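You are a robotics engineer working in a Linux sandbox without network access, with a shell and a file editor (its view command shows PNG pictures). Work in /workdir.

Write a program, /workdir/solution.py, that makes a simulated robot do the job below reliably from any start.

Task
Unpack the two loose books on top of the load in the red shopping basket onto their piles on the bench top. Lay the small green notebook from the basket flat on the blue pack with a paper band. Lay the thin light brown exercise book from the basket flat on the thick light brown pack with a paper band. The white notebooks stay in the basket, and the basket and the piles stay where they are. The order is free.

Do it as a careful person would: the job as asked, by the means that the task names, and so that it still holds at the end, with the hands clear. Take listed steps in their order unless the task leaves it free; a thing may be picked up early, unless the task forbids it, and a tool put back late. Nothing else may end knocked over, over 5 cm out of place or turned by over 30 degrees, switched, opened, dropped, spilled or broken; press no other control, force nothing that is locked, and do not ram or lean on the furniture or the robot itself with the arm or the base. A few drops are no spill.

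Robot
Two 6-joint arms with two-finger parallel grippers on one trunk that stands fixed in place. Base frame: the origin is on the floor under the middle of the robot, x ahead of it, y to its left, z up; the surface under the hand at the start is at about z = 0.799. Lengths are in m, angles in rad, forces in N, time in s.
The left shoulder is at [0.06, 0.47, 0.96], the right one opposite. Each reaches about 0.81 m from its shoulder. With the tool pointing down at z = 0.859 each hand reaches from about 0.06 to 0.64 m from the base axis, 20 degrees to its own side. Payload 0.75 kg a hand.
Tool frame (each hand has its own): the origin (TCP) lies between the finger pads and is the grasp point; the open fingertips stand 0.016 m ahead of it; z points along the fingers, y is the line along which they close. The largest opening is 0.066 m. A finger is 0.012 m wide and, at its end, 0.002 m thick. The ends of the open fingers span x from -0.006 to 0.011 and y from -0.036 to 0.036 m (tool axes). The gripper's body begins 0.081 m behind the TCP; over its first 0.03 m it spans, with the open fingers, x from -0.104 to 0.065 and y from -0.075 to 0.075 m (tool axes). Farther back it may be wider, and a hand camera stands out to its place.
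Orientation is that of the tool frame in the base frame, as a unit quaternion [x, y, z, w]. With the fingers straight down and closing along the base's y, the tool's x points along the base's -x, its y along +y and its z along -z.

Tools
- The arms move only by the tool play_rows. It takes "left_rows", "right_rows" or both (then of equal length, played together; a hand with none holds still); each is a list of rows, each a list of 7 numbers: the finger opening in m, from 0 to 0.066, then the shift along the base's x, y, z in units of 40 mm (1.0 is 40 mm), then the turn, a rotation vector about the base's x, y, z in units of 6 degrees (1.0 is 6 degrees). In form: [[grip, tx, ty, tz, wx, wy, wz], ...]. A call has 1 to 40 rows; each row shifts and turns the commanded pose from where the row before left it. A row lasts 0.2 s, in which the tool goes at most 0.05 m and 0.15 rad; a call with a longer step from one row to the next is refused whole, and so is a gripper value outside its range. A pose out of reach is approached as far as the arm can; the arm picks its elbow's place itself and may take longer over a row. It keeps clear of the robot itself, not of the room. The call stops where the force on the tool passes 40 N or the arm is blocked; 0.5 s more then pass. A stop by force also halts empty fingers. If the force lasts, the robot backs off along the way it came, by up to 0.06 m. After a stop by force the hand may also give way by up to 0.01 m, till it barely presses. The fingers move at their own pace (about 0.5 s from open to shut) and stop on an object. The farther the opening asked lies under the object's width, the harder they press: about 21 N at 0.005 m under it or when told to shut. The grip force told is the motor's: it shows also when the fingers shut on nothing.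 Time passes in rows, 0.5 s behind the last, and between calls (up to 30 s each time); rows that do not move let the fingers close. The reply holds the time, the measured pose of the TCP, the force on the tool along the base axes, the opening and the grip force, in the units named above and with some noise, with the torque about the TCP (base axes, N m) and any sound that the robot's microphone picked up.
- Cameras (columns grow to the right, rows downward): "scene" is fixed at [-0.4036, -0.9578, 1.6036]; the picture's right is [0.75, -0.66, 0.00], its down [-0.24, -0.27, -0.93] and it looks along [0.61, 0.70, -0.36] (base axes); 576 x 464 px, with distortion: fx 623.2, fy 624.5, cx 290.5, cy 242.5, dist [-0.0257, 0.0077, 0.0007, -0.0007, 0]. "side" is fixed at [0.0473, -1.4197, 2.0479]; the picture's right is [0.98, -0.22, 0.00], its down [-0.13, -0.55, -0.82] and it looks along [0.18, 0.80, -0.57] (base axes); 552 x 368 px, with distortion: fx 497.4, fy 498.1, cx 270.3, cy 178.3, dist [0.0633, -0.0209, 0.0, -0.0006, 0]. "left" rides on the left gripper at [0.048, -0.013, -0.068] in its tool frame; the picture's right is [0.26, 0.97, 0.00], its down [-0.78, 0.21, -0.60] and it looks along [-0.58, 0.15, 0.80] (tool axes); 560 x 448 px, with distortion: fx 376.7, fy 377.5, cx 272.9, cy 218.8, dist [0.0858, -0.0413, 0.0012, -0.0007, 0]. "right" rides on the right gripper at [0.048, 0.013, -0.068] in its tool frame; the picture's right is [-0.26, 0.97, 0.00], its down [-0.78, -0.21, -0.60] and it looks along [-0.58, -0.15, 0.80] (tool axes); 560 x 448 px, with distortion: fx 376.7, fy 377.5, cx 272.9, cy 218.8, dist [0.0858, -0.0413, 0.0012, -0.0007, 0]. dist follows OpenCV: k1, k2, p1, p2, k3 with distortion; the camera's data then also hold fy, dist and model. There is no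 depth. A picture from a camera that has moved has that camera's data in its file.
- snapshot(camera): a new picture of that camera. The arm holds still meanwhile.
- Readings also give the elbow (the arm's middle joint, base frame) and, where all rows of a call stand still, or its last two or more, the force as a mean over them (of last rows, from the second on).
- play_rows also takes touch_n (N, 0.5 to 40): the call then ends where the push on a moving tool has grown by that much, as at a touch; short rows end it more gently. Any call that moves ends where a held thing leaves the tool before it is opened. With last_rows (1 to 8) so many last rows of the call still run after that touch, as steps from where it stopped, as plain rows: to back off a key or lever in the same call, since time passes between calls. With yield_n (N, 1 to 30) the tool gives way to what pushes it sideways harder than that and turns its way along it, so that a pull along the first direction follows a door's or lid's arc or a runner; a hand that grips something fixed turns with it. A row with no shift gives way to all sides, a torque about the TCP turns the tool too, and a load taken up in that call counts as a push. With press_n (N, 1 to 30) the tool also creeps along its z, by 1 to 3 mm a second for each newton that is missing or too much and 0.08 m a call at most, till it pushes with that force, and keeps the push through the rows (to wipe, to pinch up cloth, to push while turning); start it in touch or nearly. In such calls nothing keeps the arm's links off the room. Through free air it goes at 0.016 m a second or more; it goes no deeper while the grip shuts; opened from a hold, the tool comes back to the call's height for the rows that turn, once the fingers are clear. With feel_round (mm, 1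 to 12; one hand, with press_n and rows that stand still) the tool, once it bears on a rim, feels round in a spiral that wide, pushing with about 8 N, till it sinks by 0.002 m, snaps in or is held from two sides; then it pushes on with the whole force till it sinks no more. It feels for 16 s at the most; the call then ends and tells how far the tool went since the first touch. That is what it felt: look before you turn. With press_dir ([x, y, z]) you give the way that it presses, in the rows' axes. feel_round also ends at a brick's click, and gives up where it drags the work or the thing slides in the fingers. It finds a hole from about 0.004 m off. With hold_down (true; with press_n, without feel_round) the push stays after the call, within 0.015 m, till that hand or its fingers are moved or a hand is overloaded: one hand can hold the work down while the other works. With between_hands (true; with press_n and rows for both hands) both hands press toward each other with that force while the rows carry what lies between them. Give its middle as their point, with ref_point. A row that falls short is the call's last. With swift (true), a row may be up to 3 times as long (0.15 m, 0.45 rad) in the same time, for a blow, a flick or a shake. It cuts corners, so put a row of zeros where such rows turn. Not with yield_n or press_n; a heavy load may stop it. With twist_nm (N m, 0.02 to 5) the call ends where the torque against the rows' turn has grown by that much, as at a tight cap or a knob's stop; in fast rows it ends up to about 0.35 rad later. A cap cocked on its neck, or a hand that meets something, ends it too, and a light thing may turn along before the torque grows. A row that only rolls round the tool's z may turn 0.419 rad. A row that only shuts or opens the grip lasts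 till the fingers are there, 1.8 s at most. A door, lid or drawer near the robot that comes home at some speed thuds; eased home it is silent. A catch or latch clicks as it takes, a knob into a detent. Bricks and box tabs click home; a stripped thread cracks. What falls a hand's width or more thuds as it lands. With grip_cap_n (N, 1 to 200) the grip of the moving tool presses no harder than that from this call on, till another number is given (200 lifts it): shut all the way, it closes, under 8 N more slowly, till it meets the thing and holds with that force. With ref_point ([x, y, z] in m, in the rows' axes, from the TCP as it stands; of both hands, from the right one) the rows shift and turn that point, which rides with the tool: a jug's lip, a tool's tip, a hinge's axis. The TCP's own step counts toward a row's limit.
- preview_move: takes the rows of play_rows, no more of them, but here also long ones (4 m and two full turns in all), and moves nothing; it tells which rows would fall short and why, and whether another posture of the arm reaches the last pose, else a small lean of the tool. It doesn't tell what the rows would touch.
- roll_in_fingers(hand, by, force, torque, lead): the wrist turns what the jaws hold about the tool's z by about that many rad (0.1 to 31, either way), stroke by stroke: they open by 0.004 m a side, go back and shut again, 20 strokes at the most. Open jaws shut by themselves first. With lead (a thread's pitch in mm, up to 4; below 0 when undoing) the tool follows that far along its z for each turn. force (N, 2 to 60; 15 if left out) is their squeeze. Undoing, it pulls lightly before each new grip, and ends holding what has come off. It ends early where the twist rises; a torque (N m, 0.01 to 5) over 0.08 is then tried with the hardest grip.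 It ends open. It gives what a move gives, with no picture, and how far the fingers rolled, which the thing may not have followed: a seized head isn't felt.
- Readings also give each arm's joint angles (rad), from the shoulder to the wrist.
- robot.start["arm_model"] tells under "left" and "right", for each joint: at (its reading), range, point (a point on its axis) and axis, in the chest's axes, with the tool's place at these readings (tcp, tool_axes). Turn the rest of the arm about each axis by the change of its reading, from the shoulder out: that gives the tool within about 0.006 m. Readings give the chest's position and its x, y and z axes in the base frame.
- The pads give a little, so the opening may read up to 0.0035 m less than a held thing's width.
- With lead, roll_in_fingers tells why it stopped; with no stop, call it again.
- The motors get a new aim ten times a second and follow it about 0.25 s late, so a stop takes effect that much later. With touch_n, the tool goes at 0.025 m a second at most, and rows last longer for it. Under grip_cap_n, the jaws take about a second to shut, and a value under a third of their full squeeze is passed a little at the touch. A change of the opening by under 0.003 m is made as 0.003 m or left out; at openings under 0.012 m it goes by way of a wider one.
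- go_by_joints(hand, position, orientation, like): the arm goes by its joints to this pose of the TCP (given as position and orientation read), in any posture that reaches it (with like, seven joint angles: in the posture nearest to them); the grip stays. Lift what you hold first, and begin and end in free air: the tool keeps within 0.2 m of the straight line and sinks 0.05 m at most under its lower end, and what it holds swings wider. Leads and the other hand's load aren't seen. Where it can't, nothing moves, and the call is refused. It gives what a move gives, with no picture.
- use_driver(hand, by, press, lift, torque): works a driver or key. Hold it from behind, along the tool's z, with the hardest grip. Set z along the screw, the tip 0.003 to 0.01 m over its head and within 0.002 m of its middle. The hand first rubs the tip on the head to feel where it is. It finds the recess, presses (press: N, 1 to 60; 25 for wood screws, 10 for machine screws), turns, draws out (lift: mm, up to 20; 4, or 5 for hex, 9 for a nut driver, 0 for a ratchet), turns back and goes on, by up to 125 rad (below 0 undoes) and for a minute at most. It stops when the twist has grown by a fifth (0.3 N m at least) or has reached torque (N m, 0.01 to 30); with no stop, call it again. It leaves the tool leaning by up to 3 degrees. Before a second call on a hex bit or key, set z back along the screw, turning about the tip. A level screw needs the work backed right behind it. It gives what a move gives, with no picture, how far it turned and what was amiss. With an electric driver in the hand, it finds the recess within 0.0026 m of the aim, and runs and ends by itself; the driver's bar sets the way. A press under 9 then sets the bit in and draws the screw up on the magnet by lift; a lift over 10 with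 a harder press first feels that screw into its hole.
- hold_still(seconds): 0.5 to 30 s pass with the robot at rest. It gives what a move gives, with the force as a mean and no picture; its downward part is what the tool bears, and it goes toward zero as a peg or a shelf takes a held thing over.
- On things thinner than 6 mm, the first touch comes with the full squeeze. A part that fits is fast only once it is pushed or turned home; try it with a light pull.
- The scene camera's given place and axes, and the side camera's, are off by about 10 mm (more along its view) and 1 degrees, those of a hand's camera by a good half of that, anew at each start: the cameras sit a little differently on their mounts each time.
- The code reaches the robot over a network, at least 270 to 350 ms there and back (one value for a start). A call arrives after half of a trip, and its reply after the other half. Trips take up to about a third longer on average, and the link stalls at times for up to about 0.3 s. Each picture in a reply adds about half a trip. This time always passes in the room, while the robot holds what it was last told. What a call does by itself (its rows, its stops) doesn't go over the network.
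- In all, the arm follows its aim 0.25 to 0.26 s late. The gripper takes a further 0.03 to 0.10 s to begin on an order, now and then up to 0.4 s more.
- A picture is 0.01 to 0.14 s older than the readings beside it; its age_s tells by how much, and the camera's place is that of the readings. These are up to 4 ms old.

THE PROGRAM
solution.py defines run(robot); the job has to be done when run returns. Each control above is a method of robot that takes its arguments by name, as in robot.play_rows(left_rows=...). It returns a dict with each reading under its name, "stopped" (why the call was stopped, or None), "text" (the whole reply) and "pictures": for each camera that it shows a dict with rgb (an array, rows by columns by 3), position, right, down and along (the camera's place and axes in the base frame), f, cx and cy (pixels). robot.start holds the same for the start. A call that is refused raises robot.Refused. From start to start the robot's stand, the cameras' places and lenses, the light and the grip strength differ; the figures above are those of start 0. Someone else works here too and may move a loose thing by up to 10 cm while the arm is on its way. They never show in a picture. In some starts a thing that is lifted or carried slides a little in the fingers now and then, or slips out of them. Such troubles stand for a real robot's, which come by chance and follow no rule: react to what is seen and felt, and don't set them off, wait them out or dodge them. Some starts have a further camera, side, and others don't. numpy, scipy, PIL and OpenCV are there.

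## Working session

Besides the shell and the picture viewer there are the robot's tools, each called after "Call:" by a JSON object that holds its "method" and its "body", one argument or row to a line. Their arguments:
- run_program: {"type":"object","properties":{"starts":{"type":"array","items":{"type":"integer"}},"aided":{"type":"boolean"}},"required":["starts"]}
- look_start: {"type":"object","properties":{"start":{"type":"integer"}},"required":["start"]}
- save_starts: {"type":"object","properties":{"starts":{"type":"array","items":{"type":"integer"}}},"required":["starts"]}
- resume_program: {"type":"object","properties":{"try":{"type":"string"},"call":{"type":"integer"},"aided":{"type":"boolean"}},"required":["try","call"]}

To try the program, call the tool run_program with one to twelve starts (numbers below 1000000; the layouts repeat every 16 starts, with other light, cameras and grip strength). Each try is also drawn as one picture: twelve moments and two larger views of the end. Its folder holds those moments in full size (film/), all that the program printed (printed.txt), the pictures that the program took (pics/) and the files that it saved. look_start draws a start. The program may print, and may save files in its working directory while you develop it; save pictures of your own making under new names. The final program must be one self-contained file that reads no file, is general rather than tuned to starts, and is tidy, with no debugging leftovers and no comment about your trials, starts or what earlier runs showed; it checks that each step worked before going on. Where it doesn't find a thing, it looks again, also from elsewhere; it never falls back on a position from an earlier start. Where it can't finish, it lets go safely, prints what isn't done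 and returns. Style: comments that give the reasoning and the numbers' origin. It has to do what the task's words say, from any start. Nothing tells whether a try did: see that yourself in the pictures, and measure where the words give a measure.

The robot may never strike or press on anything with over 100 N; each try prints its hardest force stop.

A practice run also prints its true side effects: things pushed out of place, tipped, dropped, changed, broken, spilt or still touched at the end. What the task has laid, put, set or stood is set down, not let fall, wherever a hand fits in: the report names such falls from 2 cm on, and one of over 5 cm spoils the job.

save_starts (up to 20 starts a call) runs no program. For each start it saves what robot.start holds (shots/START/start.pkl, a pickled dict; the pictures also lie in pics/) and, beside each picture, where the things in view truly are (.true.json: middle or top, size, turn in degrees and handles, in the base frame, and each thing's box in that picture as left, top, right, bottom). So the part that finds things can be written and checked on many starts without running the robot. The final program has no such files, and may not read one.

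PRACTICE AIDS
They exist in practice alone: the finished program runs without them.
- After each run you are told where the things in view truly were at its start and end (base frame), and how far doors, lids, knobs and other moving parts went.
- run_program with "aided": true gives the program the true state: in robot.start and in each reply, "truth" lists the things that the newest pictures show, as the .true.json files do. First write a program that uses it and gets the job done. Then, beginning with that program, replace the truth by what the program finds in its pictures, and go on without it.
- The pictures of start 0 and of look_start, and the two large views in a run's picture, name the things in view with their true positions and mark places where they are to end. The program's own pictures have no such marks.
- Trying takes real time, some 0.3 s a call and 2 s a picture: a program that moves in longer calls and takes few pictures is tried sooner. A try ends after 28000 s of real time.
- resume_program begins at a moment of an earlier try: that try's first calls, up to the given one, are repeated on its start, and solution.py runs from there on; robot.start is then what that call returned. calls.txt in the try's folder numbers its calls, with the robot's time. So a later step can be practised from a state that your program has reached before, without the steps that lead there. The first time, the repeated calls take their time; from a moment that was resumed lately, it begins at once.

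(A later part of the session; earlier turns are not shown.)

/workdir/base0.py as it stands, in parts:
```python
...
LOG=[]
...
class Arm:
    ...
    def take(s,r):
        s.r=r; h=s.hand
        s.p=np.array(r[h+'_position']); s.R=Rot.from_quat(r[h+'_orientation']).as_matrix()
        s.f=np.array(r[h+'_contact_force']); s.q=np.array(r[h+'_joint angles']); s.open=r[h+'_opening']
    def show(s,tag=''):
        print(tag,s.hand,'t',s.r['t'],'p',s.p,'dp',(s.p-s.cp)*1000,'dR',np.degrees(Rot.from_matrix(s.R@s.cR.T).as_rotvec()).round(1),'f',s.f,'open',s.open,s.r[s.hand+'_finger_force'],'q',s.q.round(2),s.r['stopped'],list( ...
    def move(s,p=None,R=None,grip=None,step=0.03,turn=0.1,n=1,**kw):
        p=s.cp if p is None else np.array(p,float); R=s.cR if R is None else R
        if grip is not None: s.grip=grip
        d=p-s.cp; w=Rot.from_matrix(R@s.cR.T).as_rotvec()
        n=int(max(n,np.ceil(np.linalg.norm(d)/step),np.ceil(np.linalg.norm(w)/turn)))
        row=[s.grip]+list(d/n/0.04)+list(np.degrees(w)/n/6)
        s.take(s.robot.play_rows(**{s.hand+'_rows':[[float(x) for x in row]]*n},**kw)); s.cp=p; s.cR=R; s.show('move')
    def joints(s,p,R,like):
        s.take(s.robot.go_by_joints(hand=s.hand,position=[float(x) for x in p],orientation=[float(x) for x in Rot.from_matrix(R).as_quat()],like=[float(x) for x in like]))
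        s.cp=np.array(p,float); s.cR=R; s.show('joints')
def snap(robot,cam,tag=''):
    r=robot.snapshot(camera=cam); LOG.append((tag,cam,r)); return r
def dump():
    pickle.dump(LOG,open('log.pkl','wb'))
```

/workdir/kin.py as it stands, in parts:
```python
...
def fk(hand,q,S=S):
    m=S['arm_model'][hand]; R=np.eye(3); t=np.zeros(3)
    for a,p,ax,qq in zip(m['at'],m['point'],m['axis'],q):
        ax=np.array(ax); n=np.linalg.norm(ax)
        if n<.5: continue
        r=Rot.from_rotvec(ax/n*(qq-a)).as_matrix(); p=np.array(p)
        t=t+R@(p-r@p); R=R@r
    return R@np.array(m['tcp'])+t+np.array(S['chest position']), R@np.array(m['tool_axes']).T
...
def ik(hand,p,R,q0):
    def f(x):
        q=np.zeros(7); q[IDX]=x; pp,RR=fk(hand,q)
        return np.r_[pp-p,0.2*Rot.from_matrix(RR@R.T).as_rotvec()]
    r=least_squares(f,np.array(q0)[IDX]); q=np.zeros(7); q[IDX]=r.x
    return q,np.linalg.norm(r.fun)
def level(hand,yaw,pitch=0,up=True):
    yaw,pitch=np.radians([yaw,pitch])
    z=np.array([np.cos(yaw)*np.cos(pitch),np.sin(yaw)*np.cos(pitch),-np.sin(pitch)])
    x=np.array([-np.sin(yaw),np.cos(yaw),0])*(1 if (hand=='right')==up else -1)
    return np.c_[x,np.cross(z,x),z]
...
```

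```bash
cd /workdir; ls runs runs/*; head -30 runs/002_start0/printed.txt | cut -c1-400; cat runs/002_start0/calls.txt | cut -c1-200; python3 - <<'E'
from kin import *
np.set_printoptions(precision=2,suppress=True)
q0=np.array([0,-.34,0,1.3,0,2.19,0])
q1,e=ik('right',np.array([.35,-.4,1.3]),level('right',0),[0.7,-0.8,0,2.3,1.57,-0.7,0]); print(q1,e)
for t in np.linspace(0,1,8): print(fk('right',q0+(q1-q0)*t)[0])
E
```

```text
runs:
002_start0

runs/002_start0:
calls.txt
film
film.png
log.pkl
pics
printed.txt
solution.py
move right t 0.9 p [ 0.3004 -0.4707  1.1582] dp [0. 0. 0.] dR [0. 0. 0.] f [ 0.5 -0.7 -0.3] open 0.066 0.1 q [-0.   -0.34  0.    1.58 -0.    1.9   0.  ] None []
t: 0.9
left_position: [0.3002, 0.4696, 1.1574]
left_orientation: [-0.001, 1.0, 0.001, -0.005]
left_contact_force: [-1.6, 0.3, -1.4]
left_mean force: [-1.61, 0.41, -1.69]
left_torque: [0.01, 0.08, -0.02]
left_opening: 0.066
left_finger_force: 0.0
left_joint angles: [0.003, -0.337, 0.0, 1.587, -0.002, 1.899, 0.003]
left_elbow: [0.0173, 0.4699, 1.2632]
right_position: [0.3004, -0.4707, 1.1582]
right_orientation: [0.003, 1.0, -0.001, -0.003]
right_contact_force: [0.5, -0.7, -0.3]
right_mean force: [0.64, -0.26, 0.74]
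right_torque: [-0.04, 0.07, 0.03]
right_opening: 0.066
right_finger_force: 0.1
right_joint angles: [-0.002, -0.337, 0.0, 1.585, -0.002, 1.901, 0.002]
right_elbow: [0.017, -0.4701, 1.263]
right joints allow a turn about the tool's z of: [2.967, -2.967]
chest position: [-0.0, 0.0001, 0.9598]
chest axes: [[1.0, 0.0, 0.0], [0.0, 1.0, 0.0], [0.0, 0.0, 1.0]]
dict_keys(['stopped', 'text', 't', 'left_position', 'left_orientation', 'left_contact_force', 'left_mean force', 'left_torque', 'left_opening', 'left_finger_force', 'left_joint angles', 'left_elbow', 'right_position', 'right_orientation', 'right_contact_force', 'right_mean force', 'right_torque', 'right_opening', 'right_finger_force', 'right_joint angles', 'right_elbow', "right joints allow a turn
move right t 1.9 p [ 0.3004 -0.4707  1.1582] dp [0. 0. 0.] dR [0. 0. 0.] f [ 0.3 -1.4  1.9] open 0.066 0.0 q [-0.   -0.34  0.    1.58 -0.    1.9   0.  ] None []
move right t 3.0 p [ 0.3004 -0.4707  1.1582] dp [0. 0. 0.] dR [0. 0. 0.] f [ 1.3 -0.7  0.4] open 0.066 0.0 q [-0.   -0.34  0.    1.58 -0.    1.9   0.  ] None []
move right t 4.6 p [ 0.2605 -0.4705  1.233 ] dp [ 10.5  -0.5 -17. ] dR [ 0.   0.7 -0. ] f [ 1.  -1.4 -7.3] open 0.066 0.0 q [-0.   -0.34  0.    1.31 -0.    2.19  0.  ] None []
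move right t 5.6 p [ 0.2604 -0.4705  1.2333] dp [ 10.4  -0.5 -16.7] dR [ 0.   0.7 -0. ] f [ 0.9 -1.7 -7.8] open 0.066 0.0 q [-0.   -0.34  0.    1.31 -0.    2.19  0.  ] None []
move right t 6.6 p [ 0.2604 -0.4705  1.2333] dp [ 10.4  -0.5 -16.7] dR [ 0.   0.7 -0. ] f [ 0.9 -1.7 -7.1] open 0.066 0.1 q [-0.   -0.34  0.    1.3  -0.    2.19  0.  ] None []
move left t 8.2 p [0.26   0.4682 1.2322] dp [ 10.   -1.8 -17.8] dR [-0.1  0.6 -0.1] f [ -1.7   1.7 -11.2] open 0.066 0.1 q [ 0.01 -0.34  0.    1.31  0.    2.19  0.01] None []
1 0.9 s play_rows
2 1.9 s play_rows
3 3.0 s play_rows
4 4.6 s play_rows
5 5.6 s play_rows
6 6.6 s play_rows
7 8.2 s play_rows
[ 0.66 -0.8   0.    2.07  1.93 -0.71 -0.46] 3.975615043862867e-12
[ 0.26 -0.47  1.23]
[ 0.31 -0.39  1.24]
[ 0.33 -0.31  1.28]
[ 0.33 -0.27  1.34]
[ 0.33 -0.27  1.4 ]
[ 0.34 -0.3   1.42]
[ 0.35 -0.35  1.38]
[ 0.35 -0.4   1.3 ]
```

```bash
cd /workdir; cat >> base0.py <<'E'
IDX=[0,1,3,4,5,6]
def _fk(s,q):
    m=s.robot.start['arm_model'][s.hand] if 'arm_model' in s.robot.start else MODEL[s.hand]; R=np.eye(3); t=np.zeros(3)
    for a,p,ax,qq in zip(m['at'],m['point'],m['axis'],q):
        ax=np.array(ax); n=np.linalg.norm(ax)
        if n<.5: continue
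        r=Rot.from_rotvec(ax/n*(qq-a)).as_matrix(); p=np.array(p)
        t=t+R@(p-r@p); R=R@r
    return R@np.array(m['tcp'])+t+np.array(s.robot.start['chest position']), Rot.from_matrix(R@np.array(m['tool_axes']).T).as_matrix()
def _ik(s,p,R,q0):
    def f(x):
        q=np.zeros(7); q[IDX]=x; pp,RR=s.fk(q)
        return np.r_[pp-p,0.2*Rot.from_matrix(RR@R.T).as_rotvec()]
    r=least_squares(f,np.array(q0,float)[IDX]); q=np.zeros(7); q[IDX]=r.x
    return q
def _poses(s,poses,**kw):
    rows=[]
    for p,R in poses:
        rows.append([float(x) for x in [s.grip,*((p-s.cp)/0.04),*(np.degrees(Rot.from_matrix(R@s.cR.T).as_rotvec())/6)]]); s.cp,s.cR=p,R
    for i in range(0,len(rows),40):
        s.take(s.robot.play_rows(**{s.hand+'_rows':rows[i:i+40]},**kw))
    s.show('poses %d'%len(rows))
def _viaq(s,q1):
    q0=s.ik(s.cp,s.cR,s.q); q1=np.array(q1,float)
    n=2
    while True:
        P=[s.fk(q0+(q1-q0)*t) for t in np.linspace(0,1,n+1)]
        if max(max(np.linalg.norm(a[0]-b[0])/0.04,Rot.from_matrix(a[1]@b[1].T).magnitude()/0.13) for a,b in zip(P,P[1:]))<1 and np.abs(q1-q0).max()/n<0.15: break
        n+=2
    s.poses(P[1:]); print('   want q',q1.round(2))
Arm.fk=_fk; Arm.ik=_ik; Arm.poses=_poses; Arm.viaq=_viaq
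E
cat base0.py - > solution.py <<'E'
def run(robot):
    try: run2(robot)
    finally: dump()
def run2(robot):
    R=Arm(robot,'right'); L=Arm(robot,'left')
    R.viaq([0,-.75,0,2.3,0,0.5,0])
    R.viaq([0,-.6,0,2.6,0,-0.6,0])
    R.viaq(R.ik(np.array([0.33,-0.30,1.28]),level('right',0),[0.7,-0.8,0,2.3,1.57,-0.7,0]))
    R.move()
    R.move([0.27,-0.04,1.32],level('right',15,20,0)); snap(robot,'right')
    R.move([0.27,-0.02,1.26],level('right',0,0)); snap(robot,'right')
    R.move([0.30,-0.02,1.215],level('right',0,0)); snap(robot,'right')
    try:
        L.joints([0.33,0.30,1.28],level('left',0),[0.7,-0.8,0,2.3,1.57,-0.7,0])
    except robot.Refused as e:
        print(e)
        L.viaq([0,-.75,0,2.3,0,0.5,0])
        L.viaq([0,-.6,0,2.6,0,-0.6,0])
        L.viaq(L.ik(np.array([0.33,0.30,1.28]),level('left',0),[0.7,-0.8,0,2.3,1.57,-0.7,0]))
    L.move([0.30,0.2,1.26],level('left',-60,0)); snap(robot,'left')
    L.move([0.28,0.10,1.20],level('left',-100,0)); snap(robot,'left')
    r=snap(robot,'scene'); print(r['text']); snap(robot,'side')
E
```

```text
(no output)
```

Call:
{"method": "run_program", "body": {
  "starts": [0],
  "aided": true
}}

```text
start 0: the program ran to its end; ended at 33 s after 20 calls; force stops 0; side effects: none; picture: runs/003_start0/film.png
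truly, at the start (base frame, m): small plain notebook middle [0.442, -0.024, 1.189], turned -90.0 degrees; small notebook pack of six middle [0.411, -0.334, 0.924], turned 0.0 degrees; exercise book middle [0.462, -0.023, 1.182], turned -90.0 degrees; exercise book pack of six middle [0.41, 0.296, 0.899], turned -90.0 degrees; notebook pack of five middle [0.431, -0.334, 0.887], turned -90.0 degrees; bench basket pull handle middle [0.53, 0.264, 1.025], turned to -0.0 degrees (shut 0.0, open 140.0); bench basket rear handle middle [0.531, -0.199, 1.161], turned to -0.0 degrees (shut 0.0, open 92.0); notebook pack of five middle [0.431, -0.334, 0.852], turned -90.0 degrees; notebook pack of four middle [0.43, 0.316, 0.859], turned 0.0 degrees; notebook pack of four middle [0.43, 0.366, 0.819], turned 0.0 degrees; bench basket front handle middle [0.53, 0.163, 1.161], turned to -0.0 degrees (shut 0.0, open 92.0); notebook pack of five middle [0.431, -0.334, 0.817], turned -90.0 degrees; bench basket rear left wheel middle [0.383, -0.197, 0.83], turned to -0.0 degrees (shut 0.0, open 360.0)
truly, at the end (base frame, m): small plain notebook middle [0.442, -0.024, 1.189], turned -90.0 degrees; small notebook pack of six middle [0.411, -0.334, 0.924], turned 0.0 degrees; exercise book middle [0.462, -0.023, 1.182], turned -90.0 degrees; exercise book pack of six middle [0.41, 0.296, 0.899], turned -90.0 degrees; notebook pack of five middle [0.53, -0.013, 1.162], turned -90.0 degrees; notebook pack of five middle [0.53, -0.013, 1.127], turned -90.0 degrees; bench basket front handle middle [0.53, 0.163, 1.161], turned to -0.0 degrees (shut 0.0, open 92.0); notebook pack of three middle [0.53, -0.013, 1.092], turned -90.0 degrees; white grid notebook cover middle [0.53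, -0.018, 1.074], turned to -0.0 degrees (shut 0.0, open 180.0); grid notebook middle [0.53, -0.018, 1.067], turned 180.0 degrees; white ruled notebook cover middle [0.53, -0.018, 1.06], turned to -0.0 degrees (shut 0.0, open 180.0); ruled notebook middle [0.53, -0.018, 1.053], turned 177.0 degrees; white grid notebook cover middle [0.53, -0.018, 1.046], turned to -0.0 degrees (shut 0.0, open 180.0); grid notebook middle [0.53, -0.018, 1.039], turned 179.0 degrees; white ruled notebook cover middle [0.53, -0.018, 1.032], turned to -0.0 degrees (shut 0.0, open 180.0); ruled notebook middle [0.53, -0.018, 1.025], turned -179.0 degrees
truly, parts that move: bench basket pull handle turns from 0 (shut) to 140 (open) degrees: -0 at the start, -0 to -0 on the way, -0 at the end; bench basket rear handle turns from 0 (shut) to 92 (open) degrees: -0 at the start, -0 to -0 on the way, -0 at the end; bench basket front handle turns from 0 (shut) to 92 (open) degrees: -0 at the start, -0 to -0 on the way, -0 at the end; bench basket rear left wheel turns from 0 (shut) to 360 (open) degrees: -0 at the start, -0 to -0 on the way, -0 at the end; white grid notebook cover turns from 0 (shut) to 180 (open) degrees: -0 at the start, -0 to -0 on the way, -0 at the end; white grid notebook cover turns from 0 (shut) to 180 (open) degrees: -0 at the start, -0 to -0 on the way, -0 at the end; white ruled notebook cover turns from 0 (shut) to 180 (open) degrees: -0 at the start, -0 to -0 on the way, -0 at the end; white grid notebook cover turns from 0 (shut) to 180 (open) degrees: -0 at the start, -0 to -0 on the way, -0 at the end
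poses 10 right t 2.7 p [ 0.3776 -0.4709  1.1306] dp [ 1.2866 -1.0043 -3.5872] dR [-0.1  1.1 -0.1] f [ 9.2 -0.9  5.3] open 0.066 0.1 q [-0.   -0.74  0.    2.3  -0.    0.51  0.  ] None []
   want q [ 0.   -0.75  0.    2.3   0.    0.5   0.  ]
poses 8 right t 5.1 p [ 0.4082 -0.4694  1.1521] dp [-1.161   0.4799  1.8338] dR [-0.1 -0.4  0.1] f [-0.6  0.6  7. ] open 0.066 0.0 q [ 0.  -0.6  0.   2.6  0.  -0.6 -0. ] None []
   want q [ 0.  -0.6  0.   2.6  0.  -0.6  0. ]
poses 16 right t 9.2 p [ 0.3296 -0.3002  1.278 ] dp [-0.4 -0.2 -2. ] dR [-0.7  0.1 -0.8] f [-0.3 -7.1 -7.6] open 0.066 0.0 q [ 1.18 -0.57  0.    2.03  1.62 -1.2  -0.13] None []
   want q [ 1.18 -0.58  0.    2.03  1.62 -1.18 -0.13]
move right t 10.3 p [ 0.3288 -0.2998  1.2783] dp [-1.2  0.2 -1.7] dR [-0.3  0.3 -0.7] f [-0.6 -7.8 -8.9] open 0.066 0.0 q [ 1.19 -0.57  0.    2.02  1.62 -1.2  -0.14] None []
move right t 12.9 p [ 0.2701 -0.0394  1.3176] dp [ 0.1  0.6 -2.4] dR [-1.  -0.3 -0.8] f [ -0.2 -15.9 -13.3] open 0.066 0.1 q [ 1.5   0.22  0.    0.83  2.03 -1.48 -0.61] None []
move right t 15.2 p [ 0.2696 -0.019   1.2591] dp [-0.4  1.  -0.9] dR [-0.3  0.8 -0.2] f [1.3 1.3 4.1] open 0.066 0.0 q [ 1.55  0.33  0.    1.11  1.59 -1.56 -0.13] None []
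move right t 16.9 p [ 0.2962 -0.0196  1.213 ] dp [-3.8  0.4 -2. ] dR [-0.5  0.6 -0.6] f [-1.5  3.   5.5] open 0.066 0.0 q [ 1.49  0.33  0.    1.27  1.58 -1.5   0.02] None []
it found no way there; nothing moved
poses 10 left t 20.8 p [0.3773 0.469  1.1309] dp [ 1.0331 -1.1706 -3.2152] dR [-0.   0.5 -0.3] f [ 8.8 -2.4  7.4] open 0.066 0.1 q [ 0.   -0.74  0.    2.3   0.01  0.5  -0.01] None []
   want q [ 0.   -0.75  0.    2.3   0.    0.5   0.  ]
poses 8 left t 23.2 p [0.4092 0.4695 1.1534] dp [-0.1437 -0.674   3.2243] dR [-0.1 -0.5 -0.2] f [-0.4  1.   7.2] open 0.066 0.0 q [-0.   -0.6   0.    2.6  -0.01 -0.6   0.01] None []
   want q [ 0.  -0.6  0.   2.6  0.  -0.6  0. ]
poses 16 left t 27.3 p [0.3303 0.3006 1.2766] dp [ 0.3  0.6 -3.4] dR [0.6 0.3 1. ] f [-0.9  9.2 -8.8] open 0.066 0.0 q [ 1.18 -0.57  0.    2.03  1.62 -1.2  -0.13] None []
   want q [ 1.18 -0.58  0.    2.03  1.62 -1.18 -0.13]
move left t 30.2 p [0.3062 0.2195 1.265 ] dp [ 6.2 19.5  5. ] dR [ 0.3  0.6 15.3] f [ 1.7 -3.4  8.2] open 0.066 0.1 q [ 0.81 -0.7   0.    2.14  2.95 -0.14 -1.37] None []
move left t 31.7 p [0.3055 0.2192 1.2649] dp [ 25.5 119.2  64.9] dR [ 0.8  0.3 54.9] f [ 0.6 -2.3  7.7] open 0.066 0.0 q [ 0.81 -0.7   0.    2.14  2.98 -0.14 -1.41] None []
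taken
```

```bash
cd /workdir; ls runs/003_start0/pics runs/003_start0/film; cat > mont.py <<'E'
import sys
from PIL import Image, ImageDraw
def mont(files,out='v/m.png',cols=3,scale=1.0):
    ims=[Image.open(f).convert('RGB') if isinstance(f,str) else Image.fromarray(f) for f in files]
    w=max(i.size[0] for i in ims); h=max(i.size[1] for i in ims); cols=min(cols,len(ims))
    M=Image.new('RGB',(w*cols,h*((len(ims)+cols-1)//cols)))
    for i,im in enumerate(ims):
        M.paste(im,((i%cols)*w,(i//cols)*h))
        if isinstance(files[i],str): ImageDraw.Draw(M).text(((i%cols)*w+3,(i//cols)*h+3),files[i][-32:],fill=(255,255,0))
    if scale!=1: M=M.resize((int(M.size[0]*scale),int(M.size[1]*scale)),Image.LANCZOS)
    M.save(out)
if __name__=='__main__':
    mont(sys.argv[3:],cols=int(sys.argv[1]),scale=float(sys.argv[2]))
E
python3 mont.py 3 1 runs/003_start0/pics/*.png
```

```text
runs/003_start0/film:
00_0s.png
01_5s.png
02_5s.png
03_10s.png
04_16s.png
05_16s.png
06_21s.png
07_21s.png
08_27s.png
09_32s.png
10_32s.png
11_33s.png

runs/003_start0/pics:
000_left.json
000_left.png
000_right.json
000_right.png
000_scene.json
000_scene.png
000_side.json
000_side.png
008_right.json
008_right.png
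010_right.json
010_right.png
013_right.json
013_right.png
021_left.json
021_left.png
023_left.json
023_left.png
024_scene.json
024_scene.png
025_side.json
025_side.png
```

View /workdir/v/m.png

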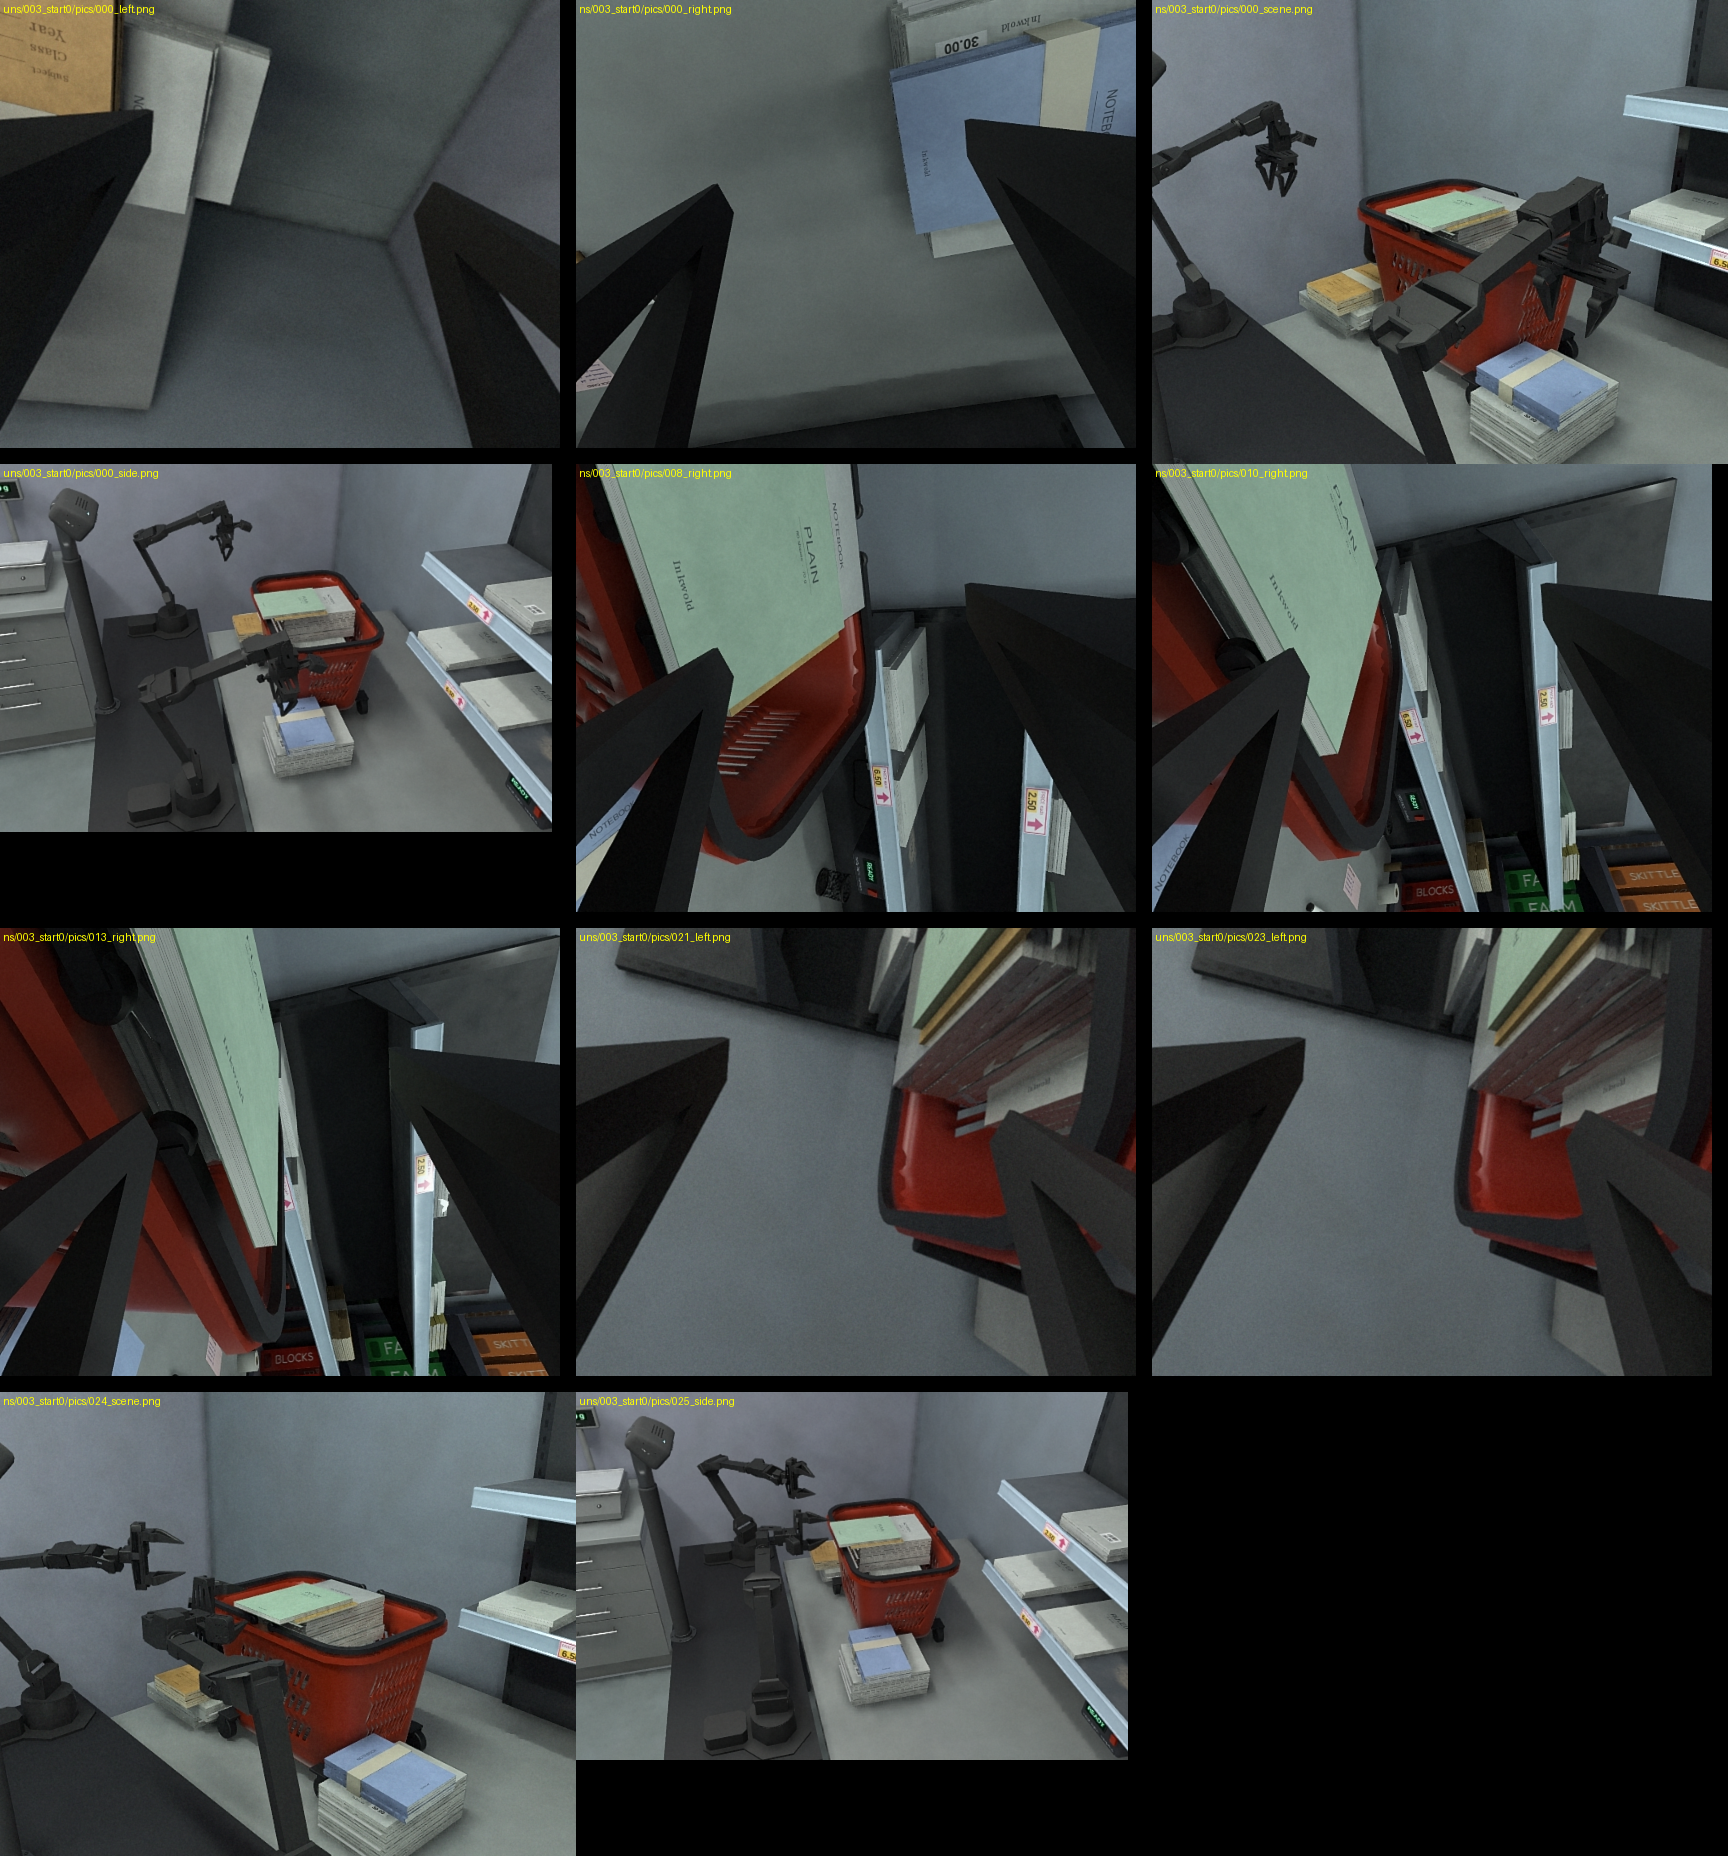

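```bash
cd /workdir; python3 - <<'E'
import cv2,numpy as np,pickle
from PIL import Image
from scipy.spatial.transform import Rotation as Rot
out=[]
for h in ['left','right']:
    base=None
    for s in range(16):
        d=pickle.load(open(f'shots/{s}/start.pkl','rb')); p=d['pictures'][h]; im=p['rgb']
        R=Rot.from_quat(d[h+'_orientation']).as_matrix()
        if s<4: print(h,(R.T@(p['position']-d[h+'_position'])).round(4),(R.T@p['along']).round(3),p['f'],p['cx'],p['cy'],p['dist'])
        if base is None: base=np.clip(255*(im/255.)**0.5,0,255).astype(np.uint8).copy()
        g=cv2.GaussianBlur(im.mean(2),(0,0),1.2)
        m=(g<38).astype(np.uint8)
        c,_=cv2.findContours(m,cv2.RETR_LIST,cv2.CHAIN_APPROX_NONE)
        cv2.drawContours(base,[x for x in c if len(x)>300],-1,[int(x) for x in np.random.randint(80,255,3)],1)
    out.append(base)
ims=[np.array(Image.open(f'shots/{s}/pics/000_{h}.png').resize((280,224))) for s in (1,2,3,5,8,12) for h in ['left','right']]
g=np.vstack([np.hstack(ims[i*4:i*4+4]) for i in range(3)])
Image.fromarray(np.vstack([np.hstack(out),g])).save('v/m.png')
E
```

```text
left [ 0.0476 -0.0126 -0.0676] [-0.579  0.152  0.801] 376.7 272.9 218.8 [ 0.0858 -0.0413  0.0012 -0.0007  0.    ]
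left [ 0.0479 -0.0127 -0.0679] [-0.577  0.152  0.803] 376.7 272.9 218.8 [ 0.0858 -0.0413  0.0012 -0.0007  0.    ]
left [ 0.0479 -0.0126 -0.0678] [-0.576  0.153  0.803] 376.7 272.9 218.8 [ 0.0858 -0.0413  0.0012 -0.0007  0.    ]
left [ 0.0479 -0.0122 -0.0674] [-0.578  0.151  0.802] 376.7 272.9 218.8 [ 0.0858 -0.0413  0.0012 -0.0007  0.    ]
right [ 0.0468  0.0125 -0.0668] [-0.577 -0.152  0.803] 376.7 272.9 218.8 [ 0.0858 -0.0413  0.0012 -0.0007  0.    ]
right [ 0.0467  0.013  -0.0673] [-0.576 -0.154  0.803] 376.7 272.9 218.8 [ 0.0858 -0.0413  0.0012 -0.0007  0.    ]
right [ 0.0467  0.013  -0.0672] [-0.576 -0.153  0.803] 376.7 272.9 218.8 [ 0.0858 -0.0413  0.0012 -0.0007  0.    ]
right [ 0.0433  0.0118 -0.0624] [-0.578 -0.155  0.801] 376.7 272.9 218.8 [ 0.0858 -0.0413  0.0012 -0.0007  0.    ]
```

View /workdir/v/m.png

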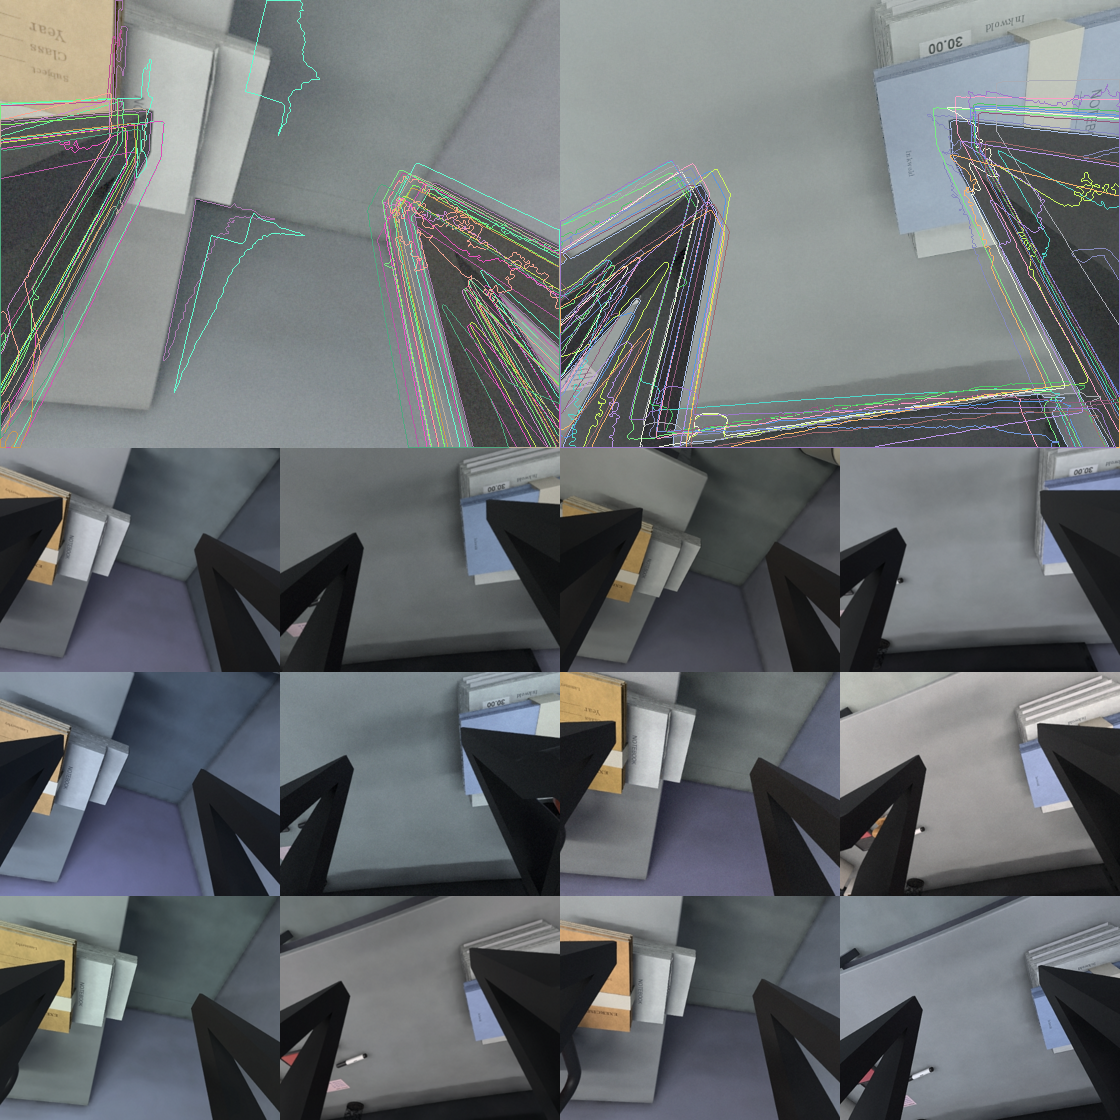

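```bash
cd /workdir; cat >> base0.py <<'E'
def truth_of(r,name):
    T=r.get('truth'); 
    if isinstance(T,dict): T=T.get('things',T)
    for t in T or []:
        if t['name']==name: return t
def _mount(s):
    p=s.robot.start['pictures'][s.hand]; R=Rot.from_quat(s.robot.start[s.hand+'_orientation']).as_matrix()
    return R.T@(p['position']-np.array(s.robot.start[s.hand+'_position'])), R.T@np.c_[p['right'],p['down'],p['along']]
def _lookpos(s,target,R,dist,uv=(0,-0.2)):
    t,C=s.mount(); d=R@C@np.array([uv[0]*(1 if s.hand=='right' else -1),uv[1],1.]); d/=np.linalg.norm(d)
    return np.array(target)-dist*d-R@t
def _goto(s,p,R,seed):
    s.viaq(s.ik(np.array(p,float),R,seed))
Arm.mount=_mount; Arm.lookpos=_lookpos; Arm.goto=_goto
NEG=[1.1,0,0,1.5,1.57,-1.1,0]; POS=[-.4,.5,0,1.9,1.25,1.8,-.9]; DOWN=[0,-.34,0,1.58,0,1.9,0]
def Rz(a): return Rot.from_euler('z',a,degrees=True).as_matrix()
E
cat base0.py - > solution.py <<'E'
def run(robot):
    try: run2(robot)
    finally: dump()
def run2(robot):
    LOG.append(('start','',robot.start))
    g=truth_of(robot.start,'small plain notebook'); c=np.array(g['centre']); psi=g['yaw']+90
    for hand,sg,pk in (('right',1,'small notebook pack of six'),('left',-1,'exercise book pack of six')):
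        A=Arm(robot,hand); k=truth_of(robot.start,pk); k=np.array(k['centre'])+[0,0,.02]
        def sn(tag): A.move(n=2); snap(robot,hand,tag)
        yaw=np.degrees(np.arctan2(k[1]+sg*.47,k[0]-.22))+sg*15
        A.move([.27,-sg*.47,1.15],Rz(yaw)@A.cR); sn('pack')
        A.viaq([0,-.75,0,2.3,0,0.5,0]); A.viaq([0,-.6,0,2.6,0,-0.6,0])
        A.goto([0.28,-sg*0.30,1.28],level(hand,0),NEG)
        for tag,y,pit,d in (('over1',45,30,.33),('over2',35,30,.25)):
            R=level(hand,sg*y,pit); A.goto(A.lookpos(c,R,d),R,NEG); sn(tag)
        e=c+Rz(psi)@[-.105,0,0]
        R=level(hand,psi+sg*10,10); A.goto(e+Rz(psi)@[-.08,sg*.02,.07],R,NEG); sn('pre1')
        R=level(hand,psi+sg*10,0); A.move(e+Rz(psi)@[-.06,0,.04],R); sn('pre2')
        A.move(e+Rz(psi)@[-.04,0,.015],R); sn('pre3')
        A.move(grip=.03,n=3); sn('pre3_30')
        A.move(grip=0,n=3); sn('pre3_0')
        A.move(grip=.066,n=3)
        A.goto([0.28,-sg*0.30,1.28],level(hand,0),NEG)
        if hand=='right':
            A.goto([0.36,-.42,1.22],level(hand,45),POS)
            R=level(hand,psi+90); e=k+Rz(psi)@[0,-.105,0]
            A.goto(e+Rz(psi)@[0,-.08,.12],R,POS); sn('hov1')
            A.move(e+Rz(psi)@[0,-.06,.04],R); sn('hov2'); snap(robot,'scene'); snap(robot,'side')
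            A.move(e+Rz(psi)@[0,-.08,.12],R)
        else:
            R=level(hand,psi); e=k+Rz(psi)@[-.105,0,0]
            A.goto(e+Rz(psi)@[-.06,0.02,.12],R,NEG); sn('hov1')
            A.move(e+Rz(psi)@[-.05,0,.04],R); sn('hov2'); snap(robot,'scene'); snap(robot,'side')
E
sed -i "s/^        print(tag,s.hand.*/        if s.r['stopped'] or np.linalg.norm(s.p-s.cp)>0.012 or VERB: print(tag,s.hand,'t',s.r['t'],'p',s.p,'dp',((s.p-s.cp)*1000).round(1),'dR',np.degrees(Rot.from_matrix(s.R@s.cR.T).as_rotvec()).round(1),'f',s.f,'open',s.open,s.r[s.hand+'_finger_force'],'q',s.q.round(2),s.r['stopped'])/; s/^LOG=\[\]/LOG=[]; VERB=0/; s/print('   want q',q1.round(2))/np.abs(s.q-q1).max()>.1 and print('   want q',q1.round(2),s.q.round(2))/" base0.py solution.py
```

```text
(no output)
```

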